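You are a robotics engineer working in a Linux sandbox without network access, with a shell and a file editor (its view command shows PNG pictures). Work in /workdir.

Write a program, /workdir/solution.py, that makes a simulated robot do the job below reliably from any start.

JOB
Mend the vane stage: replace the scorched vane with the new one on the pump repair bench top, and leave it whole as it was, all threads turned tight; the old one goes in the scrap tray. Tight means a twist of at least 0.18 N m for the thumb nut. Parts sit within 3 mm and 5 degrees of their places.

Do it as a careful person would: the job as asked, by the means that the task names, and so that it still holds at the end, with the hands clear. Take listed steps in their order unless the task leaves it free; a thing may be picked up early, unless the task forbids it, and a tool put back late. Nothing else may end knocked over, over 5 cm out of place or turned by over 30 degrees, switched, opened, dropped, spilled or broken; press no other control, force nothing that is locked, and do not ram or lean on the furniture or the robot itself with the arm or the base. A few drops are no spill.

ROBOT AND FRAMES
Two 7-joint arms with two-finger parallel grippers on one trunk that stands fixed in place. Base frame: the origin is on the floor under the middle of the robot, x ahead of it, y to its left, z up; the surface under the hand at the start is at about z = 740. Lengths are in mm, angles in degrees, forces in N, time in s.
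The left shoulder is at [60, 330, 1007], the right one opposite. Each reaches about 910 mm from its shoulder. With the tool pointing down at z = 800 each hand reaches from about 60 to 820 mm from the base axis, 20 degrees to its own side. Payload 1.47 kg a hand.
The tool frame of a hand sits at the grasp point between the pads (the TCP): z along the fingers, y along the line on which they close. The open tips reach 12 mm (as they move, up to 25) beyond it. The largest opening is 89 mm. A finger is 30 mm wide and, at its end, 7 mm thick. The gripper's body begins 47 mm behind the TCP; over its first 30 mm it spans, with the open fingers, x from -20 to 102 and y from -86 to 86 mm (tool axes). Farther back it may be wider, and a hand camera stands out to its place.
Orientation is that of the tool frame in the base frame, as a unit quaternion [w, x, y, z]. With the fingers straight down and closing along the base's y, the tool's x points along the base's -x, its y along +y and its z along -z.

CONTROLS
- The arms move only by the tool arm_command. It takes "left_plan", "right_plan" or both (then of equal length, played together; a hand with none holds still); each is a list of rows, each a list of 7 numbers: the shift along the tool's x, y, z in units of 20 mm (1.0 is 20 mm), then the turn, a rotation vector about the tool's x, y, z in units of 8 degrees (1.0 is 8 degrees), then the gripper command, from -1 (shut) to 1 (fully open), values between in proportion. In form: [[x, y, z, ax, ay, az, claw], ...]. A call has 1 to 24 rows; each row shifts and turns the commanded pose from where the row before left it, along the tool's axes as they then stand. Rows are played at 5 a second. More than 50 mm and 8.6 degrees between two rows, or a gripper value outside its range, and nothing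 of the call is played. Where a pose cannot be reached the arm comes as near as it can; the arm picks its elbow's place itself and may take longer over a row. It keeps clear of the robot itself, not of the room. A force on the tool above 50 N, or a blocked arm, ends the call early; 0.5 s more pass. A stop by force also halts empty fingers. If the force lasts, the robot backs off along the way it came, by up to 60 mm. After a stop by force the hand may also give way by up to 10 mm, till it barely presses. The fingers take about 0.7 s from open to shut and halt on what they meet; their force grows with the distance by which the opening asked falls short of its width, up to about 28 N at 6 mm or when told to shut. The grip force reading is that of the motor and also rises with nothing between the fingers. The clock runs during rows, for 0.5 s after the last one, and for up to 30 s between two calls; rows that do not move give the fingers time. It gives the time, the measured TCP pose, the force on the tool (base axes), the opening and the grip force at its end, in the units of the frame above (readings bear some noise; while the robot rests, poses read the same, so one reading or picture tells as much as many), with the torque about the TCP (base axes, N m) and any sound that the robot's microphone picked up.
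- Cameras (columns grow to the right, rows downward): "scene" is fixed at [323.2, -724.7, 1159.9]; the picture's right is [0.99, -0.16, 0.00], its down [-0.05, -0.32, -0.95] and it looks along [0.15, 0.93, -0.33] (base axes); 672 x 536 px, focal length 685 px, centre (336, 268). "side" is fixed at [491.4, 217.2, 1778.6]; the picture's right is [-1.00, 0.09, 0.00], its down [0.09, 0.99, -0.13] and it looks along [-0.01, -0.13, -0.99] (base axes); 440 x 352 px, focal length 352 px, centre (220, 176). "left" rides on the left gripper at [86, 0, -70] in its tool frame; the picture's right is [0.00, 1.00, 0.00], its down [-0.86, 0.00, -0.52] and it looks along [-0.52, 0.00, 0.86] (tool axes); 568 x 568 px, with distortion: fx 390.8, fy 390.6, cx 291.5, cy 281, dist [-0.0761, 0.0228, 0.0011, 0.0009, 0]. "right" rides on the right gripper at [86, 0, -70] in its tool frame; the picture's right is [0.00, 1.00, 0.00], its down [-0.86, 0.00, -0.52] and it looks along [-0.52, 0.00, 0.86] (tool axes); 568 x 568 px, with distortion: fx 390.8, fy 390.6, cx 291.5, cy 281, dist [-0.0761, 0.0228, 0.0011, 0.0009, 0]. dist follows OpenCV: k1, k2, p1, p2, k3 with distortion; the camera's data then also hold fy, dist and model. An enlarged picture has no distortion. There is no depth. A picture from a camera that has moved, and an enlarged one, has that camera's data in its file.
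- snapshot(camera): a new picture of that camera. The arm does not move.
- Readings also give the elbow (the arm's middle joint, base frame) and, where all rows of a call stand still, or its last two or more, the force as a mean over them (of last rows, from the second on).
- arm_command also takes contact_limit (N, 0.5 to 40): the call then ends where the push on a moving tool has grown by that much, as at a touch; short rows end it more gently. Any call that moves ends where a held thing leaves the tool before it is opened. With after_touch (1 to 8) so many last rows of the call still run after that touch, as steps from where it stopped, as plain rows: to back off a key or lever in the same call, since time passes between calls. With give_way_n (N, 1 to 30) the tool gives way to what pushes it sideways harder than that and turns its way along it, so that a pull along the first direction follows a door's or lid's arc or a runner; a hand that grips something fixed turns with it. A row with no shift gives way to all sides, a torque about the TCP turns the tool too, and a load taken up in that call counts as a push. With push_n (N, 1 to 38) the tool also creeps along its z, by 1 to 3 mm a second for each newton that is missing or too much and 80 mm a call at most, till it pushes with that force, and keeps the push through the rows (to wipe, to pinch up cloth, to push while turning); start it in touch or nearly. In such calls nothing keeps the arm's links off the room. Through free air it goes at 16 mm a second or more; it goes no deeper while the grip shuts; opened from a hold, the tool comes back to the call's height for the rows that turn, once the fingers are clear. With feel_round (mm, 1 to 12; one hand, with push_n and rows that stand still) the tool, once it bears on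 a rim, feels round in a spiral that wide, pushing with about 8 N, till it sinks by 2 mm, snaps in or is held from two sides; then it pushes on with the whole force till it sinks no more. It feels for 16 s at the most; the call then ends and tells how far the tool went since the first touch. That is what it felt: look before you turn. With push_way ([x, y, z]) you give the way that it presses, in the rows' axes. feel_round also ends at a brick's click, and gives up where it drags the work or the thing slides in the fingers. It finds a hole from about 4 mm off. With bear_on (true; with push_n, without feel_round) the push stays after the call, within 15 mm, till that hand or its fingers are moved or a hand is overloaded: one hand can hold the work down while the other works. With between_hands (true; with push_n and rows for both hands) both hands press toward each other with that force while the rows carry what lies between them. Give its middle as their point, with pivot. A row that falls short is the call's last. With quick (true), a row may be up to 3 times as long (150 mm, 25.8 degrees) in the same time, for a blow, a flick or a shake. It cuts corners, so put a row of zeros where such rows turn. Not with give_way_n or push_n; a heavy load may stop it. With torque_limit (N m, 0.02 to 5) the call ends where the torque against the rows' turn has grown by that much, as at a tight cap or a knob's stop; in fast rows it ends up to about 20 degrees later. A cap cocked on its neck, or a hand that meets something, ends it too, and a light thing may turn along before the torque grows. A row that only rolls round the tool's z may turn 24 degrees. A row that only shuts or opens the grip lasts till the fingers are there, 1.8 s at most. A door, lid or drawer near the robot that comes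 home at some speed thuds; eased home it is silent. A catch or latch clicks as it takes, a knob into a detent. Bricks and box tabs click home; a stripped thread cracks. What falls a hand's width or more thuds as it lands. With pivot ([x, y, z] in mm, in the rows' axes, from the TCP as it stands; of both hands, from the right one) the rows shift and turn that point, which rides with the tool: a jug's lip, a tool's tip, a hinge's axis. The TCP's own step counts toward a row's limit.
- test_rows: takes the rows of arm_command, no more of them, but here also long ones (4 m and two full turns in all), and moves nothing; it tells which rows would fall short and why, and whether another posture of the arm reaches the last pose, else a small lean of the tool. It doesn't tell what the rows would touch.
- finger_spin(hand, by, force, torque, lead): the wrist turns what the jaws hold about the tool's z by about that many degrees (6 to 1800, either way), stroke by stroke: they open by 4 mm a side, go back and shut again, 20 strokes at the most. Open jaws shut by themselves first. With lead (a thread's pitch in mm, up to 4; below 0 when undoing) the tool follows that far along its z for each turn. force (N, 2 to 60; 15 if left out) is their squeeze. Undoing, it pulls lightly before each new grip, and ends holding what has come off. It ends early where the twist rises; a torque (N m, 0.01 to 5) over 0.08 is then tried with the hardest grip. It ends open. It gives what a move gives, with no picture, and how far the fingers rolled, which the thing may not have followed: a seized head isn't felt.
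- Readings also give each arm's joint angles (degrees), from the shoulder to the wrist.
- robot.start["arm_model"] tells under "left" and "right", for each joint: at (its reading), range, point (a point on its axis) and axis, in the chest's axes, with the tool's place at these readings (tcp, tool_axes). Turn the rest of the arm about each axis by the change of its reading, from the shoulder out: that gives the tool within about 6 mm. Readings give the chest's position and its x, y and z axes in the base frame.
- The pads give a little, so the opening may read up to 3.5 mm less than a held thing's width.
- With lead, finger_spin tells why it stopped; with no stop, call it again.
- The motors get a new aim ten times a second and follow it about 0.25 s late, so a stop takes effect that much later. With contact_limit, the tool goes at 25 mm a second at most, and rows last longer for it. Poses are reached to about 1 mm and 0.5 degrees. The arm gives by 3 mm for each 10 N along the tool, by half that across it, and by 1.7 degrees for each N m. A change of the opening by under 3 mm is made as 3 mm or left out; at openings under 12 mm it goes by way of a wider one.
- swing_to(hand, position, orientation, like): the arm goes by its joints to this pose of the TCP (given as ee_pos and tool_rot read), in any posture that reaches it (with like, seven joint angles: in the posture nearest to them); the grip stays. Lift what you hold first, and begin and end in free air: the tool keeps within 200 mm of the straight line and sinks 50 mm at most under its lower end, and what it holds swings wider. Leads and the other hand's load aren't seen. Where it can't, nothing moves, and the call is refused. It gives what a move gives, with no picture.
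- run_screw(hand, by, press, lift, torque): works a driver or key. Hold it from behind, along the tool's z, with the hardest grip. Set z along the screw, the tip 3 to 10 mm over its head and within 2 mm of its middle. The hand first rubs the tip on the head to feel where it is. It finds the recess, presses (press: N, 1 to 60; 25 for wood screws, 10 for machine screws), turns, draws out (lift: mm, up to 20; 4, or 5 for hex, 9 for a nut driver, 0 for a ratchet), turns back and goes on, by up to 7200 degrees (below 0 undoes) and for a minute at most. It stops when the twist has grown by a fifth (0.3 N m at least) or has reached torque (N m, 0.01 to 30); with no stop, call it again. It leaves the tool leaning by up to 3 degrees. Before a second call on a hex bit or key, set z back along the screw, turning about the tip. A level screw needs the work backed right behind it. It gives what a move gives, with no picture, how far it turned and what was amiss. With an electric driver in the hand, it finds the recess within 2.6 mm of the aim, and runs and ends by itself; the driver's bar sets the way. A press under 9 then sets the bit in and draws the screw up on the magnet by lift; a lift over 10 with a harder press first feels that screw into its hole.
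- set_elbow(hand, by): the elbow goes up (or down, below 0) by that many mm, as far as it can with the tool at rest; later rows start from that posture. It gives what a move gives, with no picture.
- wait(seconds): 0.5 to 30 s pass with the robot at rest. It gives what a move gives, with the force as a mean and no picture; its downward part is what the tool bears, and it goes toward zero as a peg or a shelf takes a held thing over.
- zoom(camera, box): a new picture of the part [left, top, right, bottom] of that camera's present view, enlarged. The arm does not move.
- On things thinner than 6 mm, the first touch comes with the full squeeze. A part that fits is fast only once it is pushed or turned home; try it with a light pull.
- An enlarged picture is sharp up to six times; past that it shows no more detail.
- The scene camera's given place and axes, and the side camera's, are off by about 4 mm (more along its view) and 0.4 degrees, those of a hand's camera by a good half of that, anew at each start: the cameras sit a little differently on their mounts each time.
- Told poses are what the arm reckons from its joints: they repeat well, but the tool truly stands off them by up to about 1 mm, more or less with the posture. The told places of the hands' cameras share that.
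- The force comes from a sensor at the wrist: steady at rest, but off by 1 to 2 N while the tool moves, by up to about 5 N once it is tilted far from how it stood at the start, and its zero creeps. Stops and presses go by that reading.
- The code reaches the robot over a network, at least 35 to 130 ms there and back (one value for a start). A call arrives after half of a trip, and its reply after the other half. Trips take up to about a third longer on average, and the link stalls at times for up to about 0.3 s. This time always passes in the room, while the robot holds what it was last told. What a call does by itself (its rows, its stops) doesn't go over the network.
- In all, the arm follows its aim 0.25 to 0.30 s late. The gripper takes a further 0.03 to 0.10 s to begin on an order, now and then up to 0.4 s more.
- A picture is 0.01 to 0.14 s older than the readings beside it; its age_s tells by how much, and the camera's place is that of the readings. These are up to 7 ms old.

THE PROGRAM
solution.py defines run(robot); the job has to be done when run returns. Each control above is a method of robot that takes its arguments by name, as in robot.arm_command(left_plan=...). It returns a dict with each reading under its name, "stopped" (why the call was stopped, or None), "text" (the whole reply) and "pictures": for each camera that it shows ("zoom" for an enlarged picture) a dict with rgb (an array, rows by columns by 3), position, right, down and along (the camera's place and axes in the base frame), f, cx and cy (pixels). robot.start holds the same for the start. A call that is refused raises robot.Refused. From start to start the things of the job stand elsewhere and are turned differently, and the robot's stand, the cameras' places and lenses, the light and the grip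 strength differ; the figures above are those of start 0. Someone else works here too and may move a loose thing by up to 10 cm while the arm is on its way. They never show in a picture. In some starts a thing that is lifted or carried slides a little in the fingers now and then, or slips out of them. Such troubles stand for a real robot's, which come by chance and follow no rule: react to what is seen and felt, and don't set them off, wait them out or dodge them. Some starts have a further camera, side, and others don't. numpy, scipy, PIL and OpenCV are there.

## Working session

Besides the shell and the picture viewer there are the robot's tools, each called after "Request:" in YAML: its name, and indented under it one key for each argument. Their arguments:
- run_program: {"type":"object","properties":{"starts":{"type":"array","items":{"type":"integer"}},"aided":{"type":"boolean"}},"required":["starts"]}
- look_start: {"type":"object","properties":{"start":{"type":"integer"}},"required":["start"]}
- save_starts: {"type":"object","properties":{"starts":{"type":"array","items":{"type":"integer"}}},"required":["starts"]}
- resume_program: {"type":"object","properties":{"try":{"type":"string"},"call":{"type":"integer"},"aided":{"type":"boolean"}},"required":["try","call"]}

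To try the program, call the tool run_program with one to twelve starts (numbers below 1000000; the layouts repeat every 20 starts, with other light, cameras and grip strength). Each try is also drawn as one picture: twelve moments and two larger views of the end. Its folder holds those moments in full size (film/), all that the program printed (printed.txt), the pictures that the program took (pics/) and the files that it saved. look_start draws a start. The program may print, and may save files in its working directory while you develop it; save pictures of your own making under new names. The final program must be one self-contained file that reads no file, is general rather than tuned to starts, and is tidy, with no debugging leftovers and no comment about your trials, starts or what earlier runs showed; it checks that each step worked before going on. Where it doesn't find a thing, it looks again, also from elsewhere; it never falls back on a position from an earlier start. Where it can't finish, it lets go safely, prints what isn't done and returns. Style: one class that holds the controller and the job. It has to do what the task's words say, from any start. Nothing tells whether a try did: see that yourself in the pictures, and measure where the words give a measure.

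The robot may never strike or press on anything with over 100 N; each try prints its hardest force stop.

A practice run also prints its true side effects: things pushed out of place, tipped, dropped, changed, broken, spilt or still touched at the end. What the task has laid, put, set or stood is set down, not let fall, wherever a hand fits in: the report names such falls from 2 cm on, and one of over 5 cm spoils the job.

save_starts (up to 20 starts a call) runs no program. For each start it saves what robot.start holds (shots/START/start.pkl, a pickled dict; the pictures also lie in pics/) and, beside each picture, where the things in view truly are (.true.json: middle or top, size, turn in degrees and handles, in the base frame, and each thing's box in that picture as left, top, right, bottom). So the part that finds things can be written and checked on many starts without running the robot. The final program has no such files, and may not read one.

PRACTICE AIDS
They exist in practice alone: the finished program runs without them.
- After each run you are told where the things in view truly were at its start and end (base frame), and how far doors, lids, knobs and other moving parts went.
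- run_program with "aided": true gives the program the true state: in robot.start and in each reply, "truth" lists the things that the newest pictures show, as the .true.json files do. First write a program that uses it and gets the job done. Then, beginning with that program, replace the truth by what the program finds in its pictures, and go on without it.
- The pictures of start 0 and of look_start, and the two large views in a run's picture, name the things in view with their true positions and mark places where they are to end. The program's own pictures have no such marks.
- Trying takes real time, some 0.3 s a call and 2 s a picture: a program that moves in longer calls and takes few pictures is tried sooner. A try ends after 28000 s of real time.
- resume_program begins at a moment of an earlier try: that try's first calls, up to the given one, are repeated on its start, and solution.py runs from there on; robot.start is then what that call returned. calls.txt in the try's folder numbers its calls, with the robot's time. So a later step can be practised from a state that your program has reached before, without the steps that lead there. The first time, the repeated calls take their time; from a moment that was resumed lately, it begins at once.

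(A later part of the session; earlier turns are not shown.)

Request:
run_program:
  starts: [0,3,4,5]
  aided: true

```text
start 0: the program ran to its end; ended at 635 s after 386 calls; force stops 0; side effects: none; picture: runs/018_start0/film.png
truly, at the start (base frame, mm): vane middle [506.0, -200.0, 758.0], turned -90.0 degrees; stator ring middle [446.0, 50.0, 801.0], turned -90.0 degrees; end cover middle [446.0, 50.0, 828.0], turned -90.0 degrees; thumb nut middle [446.0, 100.0, 830.0], turned -90.0 degrees; thumb nut middle [446.0, 0.0, 830.0], turned -90.0 degrees; scrap top [547.0, 359.0, 744.0], turned -123.0 degrees; vane stage leaflet middle [719.0, 28.0, 873.0], turned -77.0 degrees; scrap tray middle [547.0, 359.0, 752.0], turned -123.0 degrees
truly, at the end (base frame, mm): stator ring middle [446.0, 49.0, 801.0], turned -90.0 degrees; end cover middle [447.0, 50.0, 828.0], turned -90.0 degrees; thumb nut middle [446.0, 100.0, 830.0], turned 111.0 degrees; thumb nut middle [446.0, 0.0, 830.0], turned 96.0 degrees; scorched vane middle [545.0, 370.0, 758.0], turned -106.0 degrees; scrap top [547.0, 359.0, 744.0], turned -123.0 degrees; scrap tray middle [547.0, 359.0, 752.0], turned -123.0 degrees
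 250.7   ! lift Lost 
 250.7  ! fetch Lost 
end t 634.7 real 338

start 3: the program ran to its end; ended at 211 s after 139 calls; force stops 0; side effects: none; picture: runs/018_start3/film.png
truly, at the start (base frame, mm): vane middle [556.0, -250.0, 758.0], turned -90.0 degrees; stator ring middle [496.0, 0.0, 801.0], turned -90.0 degrees; end cover middle [496.0, 0.0, 828.0], turned -90.0 degrees; thumb nut middle [496.0, 50.0, 830.0], turned -90.0 degrees; thumb nut middle [496.0, -50.0, 830.0], turned -90.0 degrees; scrap top [486.0, 325.0, 744.0], turned -70.0 degrees; scrap tray middle [486.0, 325.0, 752.0], turned -70.0 degrees; vane stage leaflet middle [759.0, -41.0, 873.0], turned -76.0 degrees
truly, at the end (base frame, mm): vane middle [556.0, -250.0, 758.0], turned -90.0 degrees; stator ring middle [496.0, 0.0, 801.0], turned -90.0 degrees; end cover middle [496.0, 0.0, 828.0], turned -90.0 degrees; thumb nut middle [496.0, 50.0, 830.0], turned -90.0 degrees; thumb nut middle [419.0, -30.0, 747.0], turned 120.0 degrees; scrap top [486.0, 325.0, 744.0], turned -70.0 degrees; vane stage leaflet middle [759.0, -41.0, 873.0], turned -76.0 degrees; scrap tray middle [486.0, 325.0, 752.0], turned -70.0 degrees
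 139.2   ! park Lost 
 210.8  ! put_aside Unfinished the thumb nut could not be brought to its place
 210.8 ! undo Unfinished the thumb nut could not be brought to its place
Not done: the thumb nut could not be brought to its place
end t 210.8 real 107

start 4: the program ran to its end; ended at 500 s after 355 calls; force stops 10, the hardest at 81 N; side effects: none; picture: runs/018_start4/film.png
truly, at the start (base frame, mm): vane middle [606.0, -350.0, 758.0], turned -90.0 degrees; stator ring middle [546.0, -100.0, 801.0], turned -90.0 degrees; end cover middle [546.0, -100.0, 828.0], turned -90.0 degrees; thumb nut middle [546.0, -50.0, 830.0], turned -90.0 degrees; thumb nut middle [546.0, -150.0, 830.0], turned -90.0 degrees; scrap top [573.0, 181.0, 744.0], turned -108.0 degrees; scrap tray middle [573.0, 181.0, 752.0], turned -108.0 degrees
truly, at the end (base frame, mm): vane middle [566.0, 97.0, 743.0], turned -159.0 degrees; vane middle [546.0, -79.0, 800.0], turned -90.0 degrees; stator ring middle [436.0, 31.0, 755.0], turned -90.0 degrees; end cover middle [437.0, -231.0, 752.0], turned -90.0 degrees; thumb nut middle [536.0, -250.0, 747.0], turned -19.0 degrees; thumb nut middle [397.0, -110.0, 747.0], turned 11.0 degrees; scorched vane middle [574.0, 191.0, 758.0], turned -126.0 degrees; scrap top [573.0, 181.0, 744.0], turned -108.0 degrees; vane stage leaflet middle [795.0, -146.0, 873.0], turned -79.0 degrees; scrap tray middle [573.0, 181.0, 752.0], turned -108.0 degrees
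 433.2   ! insert Lost 
 433.2  ! into_slot Lost 
 500.4  ! fetch Unfinished the new vane was not found
 500.4 ! put_in_vane Unfinished the new vane was not found
Not done: the new vane was not found
end t 500.4 real 274

start 5: the program ran to its end; ended at 611 s after 393 calls; force stops 0; side effects: none; picture: runs/018_start5/film.png
truly, at the start (base frame, mm): vane middle [556.0, -350.0, 758.0], turned -90.0 degrees; stator ring middle [496.0, -100.0, 801.0], turned -90.0 degrees; end cover middle [496.0, -100.0, 828.0], turned -90.0 degrees; thumb nut middle [496.0, -50.0, 830.0], turned -90.0 degrees; thumb nut middle [496.0, -150.0, 830.0], turned -90.0 degrees; scrap top [539.0, 199.0, 744.0], turned -61.0 degrees; scrap tray middle [539.0, 199.0, 752.0], turned -61.0 degrees
truly, at the end (base frame, mm): vane middle [496.0, -121.0, 800.0], turned -90.0 degrees; stator ring middle [497.0, -100.0, 801.0], turned -90.0 degrees; end cover middle [496.0, -100.0, 828.0], turned -90.0 degrees; thumb nut middle [491.0, 25.0, 752.0], turned 1.0 degrees; thumb nut middle [496.0, -150.0, 830.0], turned -157.0 degrees; scorched vane middle [541.0, 206.0, 758.0], turned -126.0 degrees; scrap top [539.0, 199.0, 744.0], turned -61.0 degrees; scrap tray middle [539.0, 199.0, 752.0], turned -61.0 degrees; vane stage leaflet middle [774.0, -119.0, 873.0], turned -85.0 degrees
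 444.4  ! insert Lost 
 575.4  ! insert Lost 
 611.4  ! fetch Unfinished the thumb nut was not found
 611.4 ! screw_on Unfinished the thumb nut was not found
Not done: the thumb nut was not found
end t 611.4 real 315
```

```bash
cd /workdir; show(){ echo "== $1"; awk -v a=$2 -v b=$3 '$1>=a && $1<=b' runs/$1/log.txt | cut -c1-165 | sed 's/  */ /g'; }; show 018_start3 128 175; show 018_start4 372 440
```

```text
== 018_start3
 129.2 stroke thumb nut 5.29 238.00 = True at <497.4 -50.5 857.1 y152.2 t0.4,-0.1> F [2.0, -3.4, 0.2] w 25.7
 135.7 stroke thumb nut 5.95 238.00 = True at <496.5 -49.4 857.8 y152.2 t0.4,-0.1> F [0.0, -2.9, 0.2] w 25.7
 136.7 lift = True at <495.3 -47.9 868.8 y152.2 t0.4,0.0> F [-0.3, 0.5, -0.3] w 25.7
 136.7 > put_aside right thumb nut
 136.7 > park right
 136.7 # stopped in row 10 (right hand): the held thing lef ['heard: thud'] F [-0.5, 0.4, -0.1] w 0.0 [408.3, -26.0, 901.0] J [28.3, 3.0, 13.1, 124.9, -1.6, 51.9,
 139.2 ! park Lost 
 140.0 > fetch right thumb nut
 144.6 part_in v14 thumb nut <495.4 -48.0 829.4 y151.9> 15 = None
 149.2 part_in v15 thumb nut <495.4 -48.0 829.4 y151.9> 220 = None
 149.2 part_in v15 thumb nut <495.4 -48.0 740.4 y151.9> 220 = None
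 155.8 part_in v16 thumb nut <495.4 -48.0 829.4 y151.9> 220 = <497.5 48.1 829.1 y0.0>
 160.1 part_in v17 thumb nut <497.5 48.1 829.1 y0.0> 15 = <498.3 53.2 828.6 y0.0>
 164.8 lower <498.3 53.2 856.1 y30.0> = 0.44 at <498.5 52.9 856.5 y30.0> F [-0.2, -0.1, 0.4] w 36.0
 166.7 take thumb nut <498.3 53.2 828.6 y30.0> = True at <499.1 52.2 857.0 y29.9> F [0.3, -1.8, 0.7] w 25.7
 167.9 lift = False at <499.0 52.2 857.1 y29.9> F [1.6, -1.0, 0.3] w 25.7
 167.9 fetch = False
 167.9 > release right <498.3 53.2 828.6 y0.0>
 169.3 > fetch right thumb nut
 172.3 part_in v18 thumb nut <498.3 53.2 828.6 y0.0> 15 = <498.2 53.6 828.0 y0.0>
== 018_start4
 372.3 part_in v26 new vane <558.3 50.6 740.0 y90.2> 15 = <559.9 50.8 740.0 y89.9>
 377.9 lower <559.9 39.0 777.0 y89.9> = 0.28 at <559.8 39.7 777.3 y89.5> F [0.7, 0.4, 0.0] w 20.0
 379.7 take new vane <559.9 50.8 740.0 y89.9> = True at <559.6 39.5 776.9 y89.5> F [0.5, 0.3, -0.1] w 5.9
 380.9 lift = True at <559.7 39.4 791.0 y89.6> F [0.5, 1.0, -0.3] w 5.9
 380.9 fetch = True
 380.9 > into_slot right <547.7 -120.2 786.0 y90.1>
 380.9 > insert right <547.7 -120.2 786.0 y90.1> 29 22 ((3,0),(3,0.90),(3,-0.90),(3,1.80),(3,-1.80))
 385.3 TRUE vane [ 0. 10.7 -23.8] -90.0 1 [827.0, 856.0]
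 385.3 check_grasp = ([ 0.78 0. -0.89 0. 0.32 0. ],0.42)
 391.7 lower <547.7 -128.5 841.9 y90.1> = 0.92 at <546.7 -128.9 842.8 y90.1> F [-4.0, -0.8, 2.7] w 5.9
 391.7 probe <547.7 -120.2 786.0 y90.1> 22 ((3,0),(3,0.90),(3,-0.90),(3,1.80),(3,-1.80)) = True
 391.7 insert = True
 394.6 lower <546.5 -131.9 819.9 y90.1> = 20.22 at <546.7 -132.1 840.1 y90.1> F [-0.2, 0.3, 0.0] w 5.9
 399.2 lower <546.5 -132.8 819.9 y90.1> = 20.32 at <546.6 -132.5 840.2 y90.0> F [-0.6, 0.4, -0.4] w 5.9
 406.4 lower <546.5 -133.7 819.9 y90.1> = 15.32 at <546.1 -133.3 835.2 y90.1> F [0.4, 4.0, -4.8] w 5.9
 409.0 lower <546.5 -134.6 819.9 y90.1> = 17.12 at <546.3 -133.4 837.0 y90.2> F [-0.6, 2.1, -0.7] w 5.9
 409.8 probe <547.7 -120.2 786.0 y90.1> 0 ((-0.35,1.14),(-1.25,1.14),(-2.15,1.14),(-3.05,1.14)) = False
 409.8 into_slot = False
 409.8 > park right
 413.7 TRUE vane [ -0.3 10.5 -23.7] -90.0 1 [774.0, 803.0]
 413.7 check_grasp = ([ 0.89 -0. -1.88 -0. -2.65 -0.01],0.48)
 417.3 lower <557.5 39.4 772.9 y89.9> = 5.72 at <557.5 39.1 778.6 y89.8> F [0.3, 0.1, 0.8] w 5.9
 417.3 > release right <557.5 50.5 740.0 y89.8>
 418.7 park = True
 418.7 > fetch right new vane
 421.5 part_in v29 new vane <557.5 50.5 740.0 y89.8> 15 = <559.0 50.2 740.0 y89.8>
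 427.9 lower <559.0 38.4 777.0 y89.8> = 0.12 at <558.6 38.5 777.1 y89.8> F [0.5, 0.4, -0.1] w 20.0
 429.7 take new vane <559.0 50.2 740.0 y89.8> = True at <558.7 38.6 777.4 y89.8> F [0.3, 0.4, 0.0] w 5.9
 430.9 lift = True at <558.8 38.8 791.3 y89.8> F [0.1, 0.4, -0.4] w 5.9
 430.9 fetch = True
 430.9 > into_slot right <547.7 -120.2 786.0 y90.1>
 430.9 > insert right <547.7 -120.2 786.0 y90.1> 29 22 ((3,0),(3,0.90),(3,-0.90),(3,1.80),(3,-1.80))
 430.9 # stopped in row 9 (right hand): the held thing left ['heard: thud'] F [0.3, 0.1, -0.1] w 0.0 [550.4, -101.2, 901.1] J [25.3, 17.1, -0.2, 106.2, -0.1, 56.6
 433.2 ! insert Lost 
 433.2 ! into_slot Lost 
 434.0 > fetch right new vane
 438.5 part_in v30 new vane <559.0 50.2 740.0 y89.8> 15 = None
```

```bash
cd /workdir; show(){ echo "== $1"; awk -v a=$2 -v b=$3 '$1>=a && $1<=b' runs/$1/log.txt | cut -c1-150 | sed 's/  */ /g'; }; show 018_start4 318 372 | grep -v "release\|fetch"; show 018_start4 439 500 | grep "#" | head -5; for r in 0 5; do grep -B3 -A3 "left the tool\|held thing" runs/018_start$r/log.txt | cut -c1-150 | sed 's/  */ /g'; done; grep -h "check_grasp" runs/018*/log.txt | sed 's/  */ /g' | cut -c1-70 | paste - -
```

```text
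== 018_start4
 318.3 find_slot = <547.7 -99.7 740.0 y90.1>
 322.4 part_in v23 new vane <606.7 -349.0 744.0 y89.9> 15 = <607.6 -349.3 744.0 y91.3>
 328.2 lower <607.9 -361.1 781.0 y91.3> = -0.42 at <607.5 -362.1 780.6 y91.1> F [-0.1, 0.4, -0.3] w 20.5
 331.0 take new vane <607.6 -349.3 744.0 y91.3> = True at <607.5 -361.3 780.8 y91.1 t-0.3,-0.0> F [-2.1, 0.1, -0.3] w 5.9
 332.1 lift = True at <608.1 -361.0 795.4 y91.1> F [0.1, 0.4, -0.5] w 5.9
 332.1 > into_slot right <547.7 -120.2 786.0 y90.1>
 332.1 > insert right <547.7 -120.2 786.0 y90.1> 29 22 ((3,0),(3,0.90),(3,-0.90),(3,1.80),(3,-1.80))
 336.0 TRUE vane [ -0.8 11. -22.7] -90.0 1 [829.0, 858.0]
 336.0 check_grasp = ([-0.45 0. 1.51 -0. 2.39 -0.01],0.42)
 339.9 lower <547.9 -129.2 841.8 y90.1 t-0.3,0.0> = 10.52 at <549.3 -128.9 852.3 y90.2 t-0.6,0.1> F [0.4, -0.2, 0.5] w 5.9
 344.2 lower <547.0 -129.2 841.8 y90.1 t-0.3,0.0> = -0.18 at <546.8 -129.6 841.6 y90.0> F [0.2, 0.5, 0.1] w 5.9
 344.2 probe <547.7 -120.2 786.0 y90.1> 22 ((3,0),(3,0.90),(3,-0.90),(3,1.80),(3,-1.80)) = True
 344.2 insert = True
 347.1 lower <547.0 -131.9 819.8 y90.1 t-0.3,0.0> = 20.42 at <546.9 -132.1 840.2 y90.2> F [0.1, 0.4, 0.1] w 5.9
 349.8 lower <547.0 -132.8 819.8 y90.1 t-0.3,0.0> = 20.22 at <546.9 -132.6 840.0 y89.6 t-0.5,0.2> F [-0.4, 0.5, -0.3] w 5.9
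 356.9 lower <547.0 -133.7 819.8 y90.1 t-0.3,0.0> = 16.42 at <546.1 -133.6 836.2 y90.4 t-0.2,0.7> F [1.6, 4.6, -3.9] w 5.9
 356.9 # F [2.4, 7.4, -7.5] w 5.9 [546.2, -133.5, 836.3] J [26.9, 19.8, -5.4, 114.2, 3.2, 46.2, -70.6]
 357.8 # F [1.4, 7.9, -8.3] w 5.9 [546.4, -133.3, 836.3] J [27.2, 20.2, -5.6, 113.5, 2.8, 47.1, -69.9]
 359.6 lower <547.0 -134.6 819.8 y90.1 t-0.3,0.0> = 16.42 at <546.4 -133.3 836.2 y89.8 t-0.6,-0.2> F [-0.2, 1.6, -0.9] w 5.9
 360.4 probe <547.7 -120.2 786.0 y90.1> 0 ((0.32,0.97),(-0.58,0.97),(-1.48,0.97),(-2.38,0.97)) = False
 360.4 into_slot = False
 360.4 > park right
 364.4 TRUE vane [ 0. 11.6 -22.6] -90.0 1 [776.0, 805.0]
 364.4 check_grasp = ([-0.06 0. -0.03 0.01 -0.31 0.02],0.35)
 368.0 lower <557.8 38.7 772.8 y89.9 t-0.3,0.0> = 4.12 at <558.5 38.5 776.9 y90.2 t-0.3,0.2> F [-0.1, 0.5, 0.1] w 5.9
 369.4 park = True
 441.9 # stopped in row 9 (right hand): the force on the to F [0.7, 0.5, 0.9] w 49.9 [552.7, -102.5, 838.2] J [22.2, 22.9, 2.8, 109.1, -1.3, 48.5, 
 449.1 # F [-5.8, -3.8, 20.5] w 52.4 [555.2, -100.6, 837.4] J [21.9, 23.5, 3.1, 108.3, -1.2, 48.6, -64.1]
 451.9 # F [-16.8, -8.1, 36.3] w 55.7 [550.0, -100.2, 834.3] J [21.6, 23.3, 3.5, 109.2, -0.9, 48.2, -64.6]
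 453.2 # F [-4.7, 0.8, 8.1] w 53.2 [549.4, -99.0, 818.4] J [22.4, 24.1, 3.1, 111.1, -2.0, 44.5, -63.2]
 458.5 # F [-4.2, -3.2, 17.7] w 51.3 [554.1, -104.8, 837.8] J [22.9, 23.0, 1.7, 109.0, -0.7, 48.4, -65.2]
 240.0 part_in v16 end cover <447.1 50.5 815.8 y90.1> 15 = <447.1 50.6 815.6 y90.1>
 244.9 lower <447.1 50.6 850.6 y90.1> = -0.89 at <446.2 50.1 849.7 y90.0> F [0.3, 0.2, 0.2] w 44.0
 249.2 take end cover <447.1 50.6 815.6 y90.1> = True at <446.5 50.2 850.4 y90.0 t-0.3,-0.2> F [0.3, 0.5, 0.1] w 26.0
 249.2 # stopped in row 1 (right hand): the held thing left F [0.6, 0.1, -0.2] w 0.0 [446.6, 51.1, 874.1] J [13.2, 23.3, 35.1, 107.1, -16.2, 54.8,
 250.7 ! lift Lost 
 250.7 ! fetch Lost 
 251.6 > fetch right end cover
 443.1 lift = True at <562.3 -243.1 781.9 y74.9> F [0.3, -0.2, -0.7] w 24.9
 443.1 fetch = True
 443.1 > insert right <495.2 -148.5 828.7 y141.6> 6.00 0 [7]
 443.1 # stopped in row 4 (right hand): the held thing left F [0.2, -0.2, -0.5] w 0.0 [562.2, -243.0, 886.0] J [22.3, 12.9, -13.1, 115.2, 3.6, 52.2
 444.4 ! insert Lost 
 445.2 > fetch right thumb nut
 448.7 part_in v36 thumb nut <562.7 -243.3 740.2 y0.0> 15 = <566.2 -243.8 740.2 y0.0>
--
 574.0 lift = True at <483.4 52.1 781.6 y45.2> F [0.5, -0.2, -0.9] w 25.5
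 574.0 fetch = True
 574.0 > insert right <495.1 -48.5 828.7 y151.9> 6.00 0 [7]
 574.0 # stopped in row 4 (right hand): the held thing left F [0.6, -0.3, -0.5] w 0.0 [483.0, 51.4, 885.0] J [35.1, 23.6, 8.0, 99.9, -3.9, 56.7, -0
 575.4 ! insert Lost 
 576.2 > fetch right thumb nut
 579.8 part_in v40 thumb nut <484.0 52.0 740.1 y0.0> 15 = None
 145.6 check_grasp = ([ 1.51 -0.86 0.95 0.05 0.07 0. ],1.00)	 230.1 check_grasp = ([ 1.92 -0.02 -3.11 -0.06 -0.16 0. ],1.00)
 267.2 check_grasp = ([ 0.21 -1.12 0.13 0.01 -0.1 -0.06],0.91)	 292.2 check_grasp = ([ 0.4 -0.95 0.16 -0.11 -0.22 0.04],0.95)
 356.5 check_grasp = ([-0.03 0. 0.01 -0. -0.11 -0.01],0.48)	 394.3 check_grasp = ([ 0.12 -1.04 -2.76 -0.39 -0.26 -1.82],0.95)
 422.4 check_grasp = ([ 0.14 -0.88 0.07 -0.13 0. -0.05],0.95)	 450.5 check_grasp = ([-1.47 -0.53 0.56 0.09 -0.18 -0. ],1.00)
 552.2 check_grasp = ([-1.73 -0.5 0.62 0.06 -0.04 -0. ],1.00)	 141.1 check_grasp = ([ 1.66 -0.72 0.66 0.2 0.55 0. ],1.00)
 224.2 check_grasp = ([1.53 0.04 0.98 0.16 0.6 0. ],1.00)	 249.4 check_grasp = ([ 0.55 -1.19 -0.13 0.05 0.03 -0.02],0.94)
 272.6 check_grasp = ([ 0.06 -1.58 0.22 -0.09 0.03 0.08],0.95)	 336.0 check_grasp = ([-0.45 0. 1.51 -0. 2.39 -0.01],0.42)
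 364.4 check_grasp = ([-0.06 0. -0.03 0.01 -0.31 0.02],0.35)	 385.3 check_grasp = ([ 0.78 0. -0.89 0. 0.32 0. ],0.42)
 413.7 check_grasp = ([ 0.89 -0. -1.88 -0. -2.65 -0.01],0.48)	 141.1 check_grasp = ([-0.46 0.97 0.47 -0.22 0.63 0. ],1.00)
 225.4 check_grasp = ([-0.19 0.59 1.28 -0.03 0.53 0. ],1.00)	 247.2 check_grasp = ([ 0.16 0.66 -0. 0.12 0.15 0. ],0.93)
 272.8 check_grasp = ([-0.23 0.51 0.43 0.06 -0.1 0. ],0.96)	 337.5 check_grasp = ([-0.05 0. -0.76 -0. -2.81 -0.01],0.42)
 369.5 check_grasp = ([ 0.33 0.4 0.21 0.11 -0.14 0.09],0.96)	 399.1 check_grasp = ([-0.01 0.36 0.08 0.12 -0.02 0.03],0.93)
 472.2 check_grasp = ([ 2.51 -0.85 -0.62 0.17 0.11 0. ],1.00)	
```

```bash
cd /workdir; cat dev/mk.sh; wc -l dev/*.py; cat dev/p1_vision.py
```

```text
cd /workdir; cat dev/p1_vision.py dev/p2_job.py > dev/final.py
if [ "$1" = final ]; then cp dev/final.py solution.py; else cat dev/final.py dev/p3_log.py $2 > solution.py; fi
python3 -m py_compile solution.py && echo ok
    74 dev/base.py
    56 dev/core.py
    30 dev/dims.py
    13 dev/e1.py
    11 dev/e2.py
  1009 dev/final.py
    11 dev/lv.py
    16 dev/mos.py
   254 dev/p1_vision.py
   755 dev/p2_job.py
    79 dev/p3_log.py
     5 dev/t1.py
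     6 dev/t2.py
    25 dev/t3.py
    20 dev/t4.py
    26 dev/t_cal.py
    12 dev/t_start.py
    25 dev/tv.py
    29 dev/vis.py
  2456 total
"""Replace the scorched vane of the vane stage.

Lengths are in mm and angles in degrees. Poses are 4 x 4 matrices in the base frame. A part's own
frame lies in the middle of its underside, with x along the line of its holes or its long side.
"""
from dataclasses import dataclass

import cv2
import numpy as np
from scipy.optimize import least_squares
from scipy.spatial.transform import Rotation

DOWN = np.diag([1.0, -1.0, -1.0, 1.0])


def frame(x=0.0, y=0.0, z=0.0, yaw=0.0):
    """A level pose."""
    return nudge([x, y, z, 0, 0, yaw])


def nudge(step):
    """The pose for a shift and a rotation vector."""
    pose = np.eye(4)
    pose[:3, :3] = Rotation.from_rotvec(step[3:6], degrees=True).as_matrix()
    pose[:3, 3] = step[:3]
    return pose


def step_of(pose):
    """The shift and the rotation vector of a pose."""
    return np.r_[pose[:3, 3], Rotation.from_matrix(pose[:3, :3]).as_rotvec(degrees=True)]


def between(first, second):
    """The second pose as seen from the first."""
    return np.linalg.inv(first) @ second


def apply(pose, points):
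    return np.asarray(points, float) @ pose[:3, :3].T + pose[:3, 3]


def yaw_of(pose):
    return float(np.degrees(np.arctan2(pose[1, 0], pose[0, 0])))


def wrap(angle, period=360):
    return (angle + period / 2) % period - period / 2


def at_height(pose, z):
    return frame(z=z - pose[2, 3]) @ pose


def gap(first, second):
    """The distance between two poses as seen from above."""
    return float(np.linalg.norm(first[:2, 3] - second[:2, 3]))


def arc(x, y, z, radius, first=0, last=360):
    """Samples of a level arc, as rows of point and tangent."""
    count = max(16, int(np.radians(last - first) * radius / 2))
    angle = np.radians(first + (last - first) * (np.arange(count) + 0.5) / count)
    cos, sin, zero = np.cos(angle), np.sin(angle), np.zeros(count)
    return np.column_stack([x + radius * cos, y + radius * sin, z + zero, -sin, cos, zero])


def line(start, end):
    """Samples of a straight edge, as rows of point and tangent."""
    way = np.subtract(end, start, dtype=float)
    length = np.linalg.norm(way)
    count = max(5, int(length))
    points = start + np.outer((np.arange(count) + 0.5) / count, way)
    return np.hstack([points, np.tile(way / length, (count, 1))])


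def moved(pose, edges):
    return np.hstack([apply(pose, edges[:, :3]), edges[:, 3:] @ pose[:3, :3].T])


def both_ends(*edges):
    """Edges together with their copies half a turn on."""
    edges = np.vstack(edges)
    return np.vstack([edges, moved(frame(yaw=180), edges)])


def box_corners(xs, ys, zs):
    return np.array([(x, y, z) for x in xs for y in ys for z in zs], float)


def finger_length(opening):
    """How far the finger tips reach beyond the TCP."""
    return float(np.interp(opening, [0, 14, 26, 40, 60, 78, 89], [24.4, 25.3, 25, 24.1, 20.9, 16, 12.2]))


def colours(rgb):
    """Masks of the colours that the things of the job have."""
    hue, saturation, value = np.moveaxis(cv2.cvtColor(rgb, cv2.COLOR_RGB2HSV_FULL).astype(float), -1, 0)
    hue = wrap(hue * 360 / 256)
    vivid = (saturation > 90) & (value > 45)
    return {"red": vivid & (hue > -25) & (hue < 13),
            "orange": vivid & (hue >= 13) & (hue < 37),
            "yellow": vivid & (hue >= 33) & (hue < 68),
            "white": (saturation < 70) & (value > 120)}


class View:
    """A picture with its camera's place, and with the pixels that the fingers hide."""

    def __init__(self, picture, mount, tool, opening):
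        self.rgb = np.ascontiguousarray(picture["rgb"], np.uint8)
        self.smooth = cv2.GaussianBlur(self.rgb.astype(np.float32), (0, 0), 0.8)
        self.focal = np.array([picture["f"], picture.get("fy", picture["f"])], float)
        self.centre = np.array([picture["cx"], picture["cy"]], float)
        self.dist = picture.get("dist", (0, 0, 0, 0, 0))
        self.pose = np.eye(4)
        self.pose[:3] = np.column_stack([picture[key] for key in ("right", "down", "along", "position")])
        self.pose = self.pose @ mount
        self.clear = np.zeros(self.rgb.shape[:2], np.uint8)
        self.clear[3:-3, 3:-3] = 255
        half, tip = opening / 2, finger_length(opening)
        for side in (-1, 1):
            for depth, inner, outer, zs in ((16, 0, 11, (tip - 45, tip + 1)), (16, 4, 20, (-47, tip - 32)),
                                            (14, 10, 45, (-55, tip - 52))):
                corners = box_corners((-depth, depth), (side * (half + inner), side * (half + outer)), zs)
                outline = cv2.convexHull(self.project(apply(tool, corners)).astype(np.int32))
                cv2.fillConvexPoly(self.clear, outline, 0)

    def project(self, points, shift=np.eye(4)):
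        """The pixels that show these points, for a camera that is shifted on its mount."""
        local = apply(np.linalg.inv(self.pose @ shift), points)
        x, y = np.moveaxis(np.clip(local[..., :2] / np.maximum(local[..., 2:], 1.0), -4, 4), -1, 0)
        k1, k2, p1, p2, k3 = self.dist
        r2 = np.minimum(x * x + y * y, 1.5)
        scale = 1 + r2 * (k1 + r2 * (k2 + r2 * k3))
        bent = np.stack([x * scale + 2 * p1 * x * y + p2 * (r2 + 2 * x * x),
                         y * scale + 2 * p2 * x * y + p1 * (r2 + 2 * y * y)], -1)
        return self.centre + self.focal * bent

    @staticmethod
    def read(image, pixels):
        pixels = np.asarray(pixels, np.float32)
        return cv2.remap(image, pixels[..., 0], pixels[..., 1], cv2.INTER_LINEAR)

    def plan(self, middle, half, cell):
        """The plane of a pose as a map (rows along its x), and the mask of what is seen of it."""
        ticks = np.arange(-round(half / cell), round(half / cell) + 1) * cell
        x, y = np.meshgrid(ticks, ticks, indexing="ij")
        pixels = self.project(apply(middle, np.stack([x, y, 0 * x], -1)))
        return self.read(self.rgb, pixels), self.read(self.clear, pixels) == 255

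    def share(self, colour, points):
        """The share of these points that shows a colour."""
        pixels = self.project(points)[None]
        seen = self.read(self.clear, pixels) == 255
        return float((colours(self.read(self.rgb, pixels))[colour] & seen).sum() / max(seen.sum(), 1))

    def snap(self, edges, reach, shift):
        """For each edge sample in view: its point, the picture's edge near it, and the normal per mm."""
        points = edges[:, :3]
        pixels = self.project(points, shift)
        along = self.project(points + edges[:, 3:], shift) - pixels
        along /= np.linalg.norm(along, axis=1, keepdims=True) + 1e-9
        normal = along[:, ::-1] * (1, -1)
        scale = self.focal[0] / np.linalg.norm(points - self.pose[:3, 3], axis=1)
        count = int(np.ceil(2 * reach * scale.max())) + 3
        ticks = np.arange(-count, count + 1) / 2
        strip = pixels[:, None] + ticks[:, None] * normal[:, None]
        profile = sum(self.read(self.smooth, strip + side * along[:, None]) for side in (-1.5, 0, 1.5)) / 3
        slope = np.linalg.norm(np.gradient(profile, axis=1), axis=2) * 2
        slope[self.read(self.clear, strip) < 255] = 0
        peak = (slope[:, 1:-1] >= slope[:, :-2]) & (slope[:, 1:-1] > slope[:, 2:]) & (slope[:, :-2] * slope[:, 2:] > 0)
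        worth = np.sqrt(slope[:, 1:-1]) * peak * np.exp(-(ticks[1:-1] / (reach * scale[:, None] + 1)) ** 2)
        best, rows = worth.argmax(axis=1) + 1, np.arange(len(points))
        low, top, high = (slope[rows, best + side] for side in (-1, 0, 1))
        offset = ticks[best] + np.clip((high - low) / (2 * top - low - high + 1e-6), -1, 1) / 4
        seen = self.read(self.clear, pixels[None])[0] == 255
        found = seen & (worth.max(axis=1) > 0) & (top > 4)
        return seen, found, (pixels + offset[:, None] * normal)[found], (normal / scale[:, None])[found]


def fit(views, edges, pose, spread, mount_spread=(0,) * 6, reaches=(3, 2, 1.2, 0.7)):
    """Fit a model's edges to pictures.

    The spreads tell how far the pose and the camera's mount may be off in each of their six ways.
    Gives the pose, the mount's correction, and the share of the edges in view that were met.
    """
    sigma = np.r_[spread, mount_spread].astype(float)
    free = sigma > 0

    def unpack(values):
        step = np.zeros(12)
        step[free] = values * sigma[free]
        return pose @ nudge(step[:6]), nudge(step[6:])

    def misses(values):
        placed, shift = unpack(values)
        return np.concatenate([((view.project(apply(placed, edges[found, :3]), shift) - pixels) * normal).sum(axis=1)
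                               for view, (_, found, pixels, normal) in zip(views, matches)])

    def residuals(values):
        miss = misses(values) * 4 / reach
        return np.r_[np.sign(miss) * np.sqrt(np.log1p(miss ** 2)), values]

    values = np.zeros(free.sum())
    for reach in reaches:
        placed, shift = unpack(values)
        matches = [view.snap(moved(placed, edges), reach, shift) for view in views]
        values = least_squares(residuals, values, max_nfev=12).x
    in_view = max(sum(match[0].sum() for match in matches), 0.4 * len(edges) * len(views))
    return (*unpack(values), float((abs(misses(values)) < 0.4).sum() / in_view))


def search(view, edges, middle, half, yaws, cell=1.0, count=6):
    """The likeliest level poses of a model around a pose, by the directions of the picture's edges."""
    height = np.median(edges[:, 2])
    edges = edges[abs(edges[:, 2] - height) < 2]
    size = int(np.hypot(edges[:, 0], edges[:, 1]).max() / cell) + 2
    image, seen = view.plan(middle @ frame(z=height), half + size * cell, cell)
    image = cv2.GaussianBlur(image.astype(np.float32), (0, 0), 0.7)
    gx, gy = np.gradient(image, axis=(0, 1))
    field = np.dstack([(gx * gx - gy * gy).sum(-1), 2 * (gx * gy).sum(-1)])
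    field /= (gx * gx + gy * gy).sum(-1, keepdims=True) + 150
    field[cv2.erode(seen.astype(np.uint8), np.ones((5, 5), np.uint8)) == 0] = 0
    scores = []
    for yaw in yaws:
        turned = moved(frame(yaw=yaw), edges)
        cells = np.round(turned[:, :2] / cell).astype(int) + size
        tx, ty = turned[:, 3], turned[:, 4]
        kernel = np.zeros((2 * size + 1, 2 * size + 1, 2), np.float32)
        np.add.at(kernel, (cells[:, 0], cells[:, 1]), np.column_stack([ty * ty - tx * tx, -2 * tx * ty]))
        scores.append(cv2.matchTemplate(field, cv2.GaussianBlur(kernel, (0, 0), 0.6), cv2.TM_CCORR))
    best, turn = np.max(scores, axis=0), np.argmax(scores, axis=0)
    poses = []
    for _ in range(count):
        i, j = np.unravel_index(best.argmax(), best.shape)
        x, y = (np.array([i, j]) - (len(best) - 1) / 2) * cell
        poses.append(middle @ frame(x, y, 0, yaws[turn[i, j]]))
        cv2.circle(best, (int(j), int(i)), int(8 / cell), -1e6, -1)
    return poses


STUD = 50.0
NUT_EDGES = np.vstack([arc(0, 0, 14, 13), arc(0, 0, 14, 4.1)])
COVER_EDGES = np.vstack([both_ends(arc(0, 0, 6.7, 38.7, 16, 164), arc(STUD, 0, 7, 11, -115, 115),
                                   arc(STUD, 0, 7, 4.6)), arc(0, 0, 24, 11.5)])
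RING_EDGES = both_ends(arc(0, 0, 30, 38.95, 16, 164), arc(0, 0, 30, 32, 0, 180), arc(STUD, 0, 30, 11, -115, 115),
                       arc(STUD, 0, 30, 4.6))
VANE_EDGES = both_ends(line((-8, 3, 28.7), (8, 3, 28.7)), line((9, -2.4, 28.7), (9, 2.4, 28.7)))
CLOSED_EDGES = np.vstack([both_ends(arc(0, 0, 83, 38.4, 28, 152), moved(frame(STUD, 0, 83), NUT_EDGES)),
                          arc(0, 0, 100, 11.5)])
OPEN_EDGES = np.vstack([arc(6.3, 0, 75, 23.5, 12, 168), arc(6.3, 0, 75, 23.5, 192, 348),
                        line((-15, 3.7, 75), (28, 3.7, 75)), line((-15, -3.7, 75), (28, -3.7, 75)),
                        both_ends(arc(STUD, 0, 95, 2))])
```

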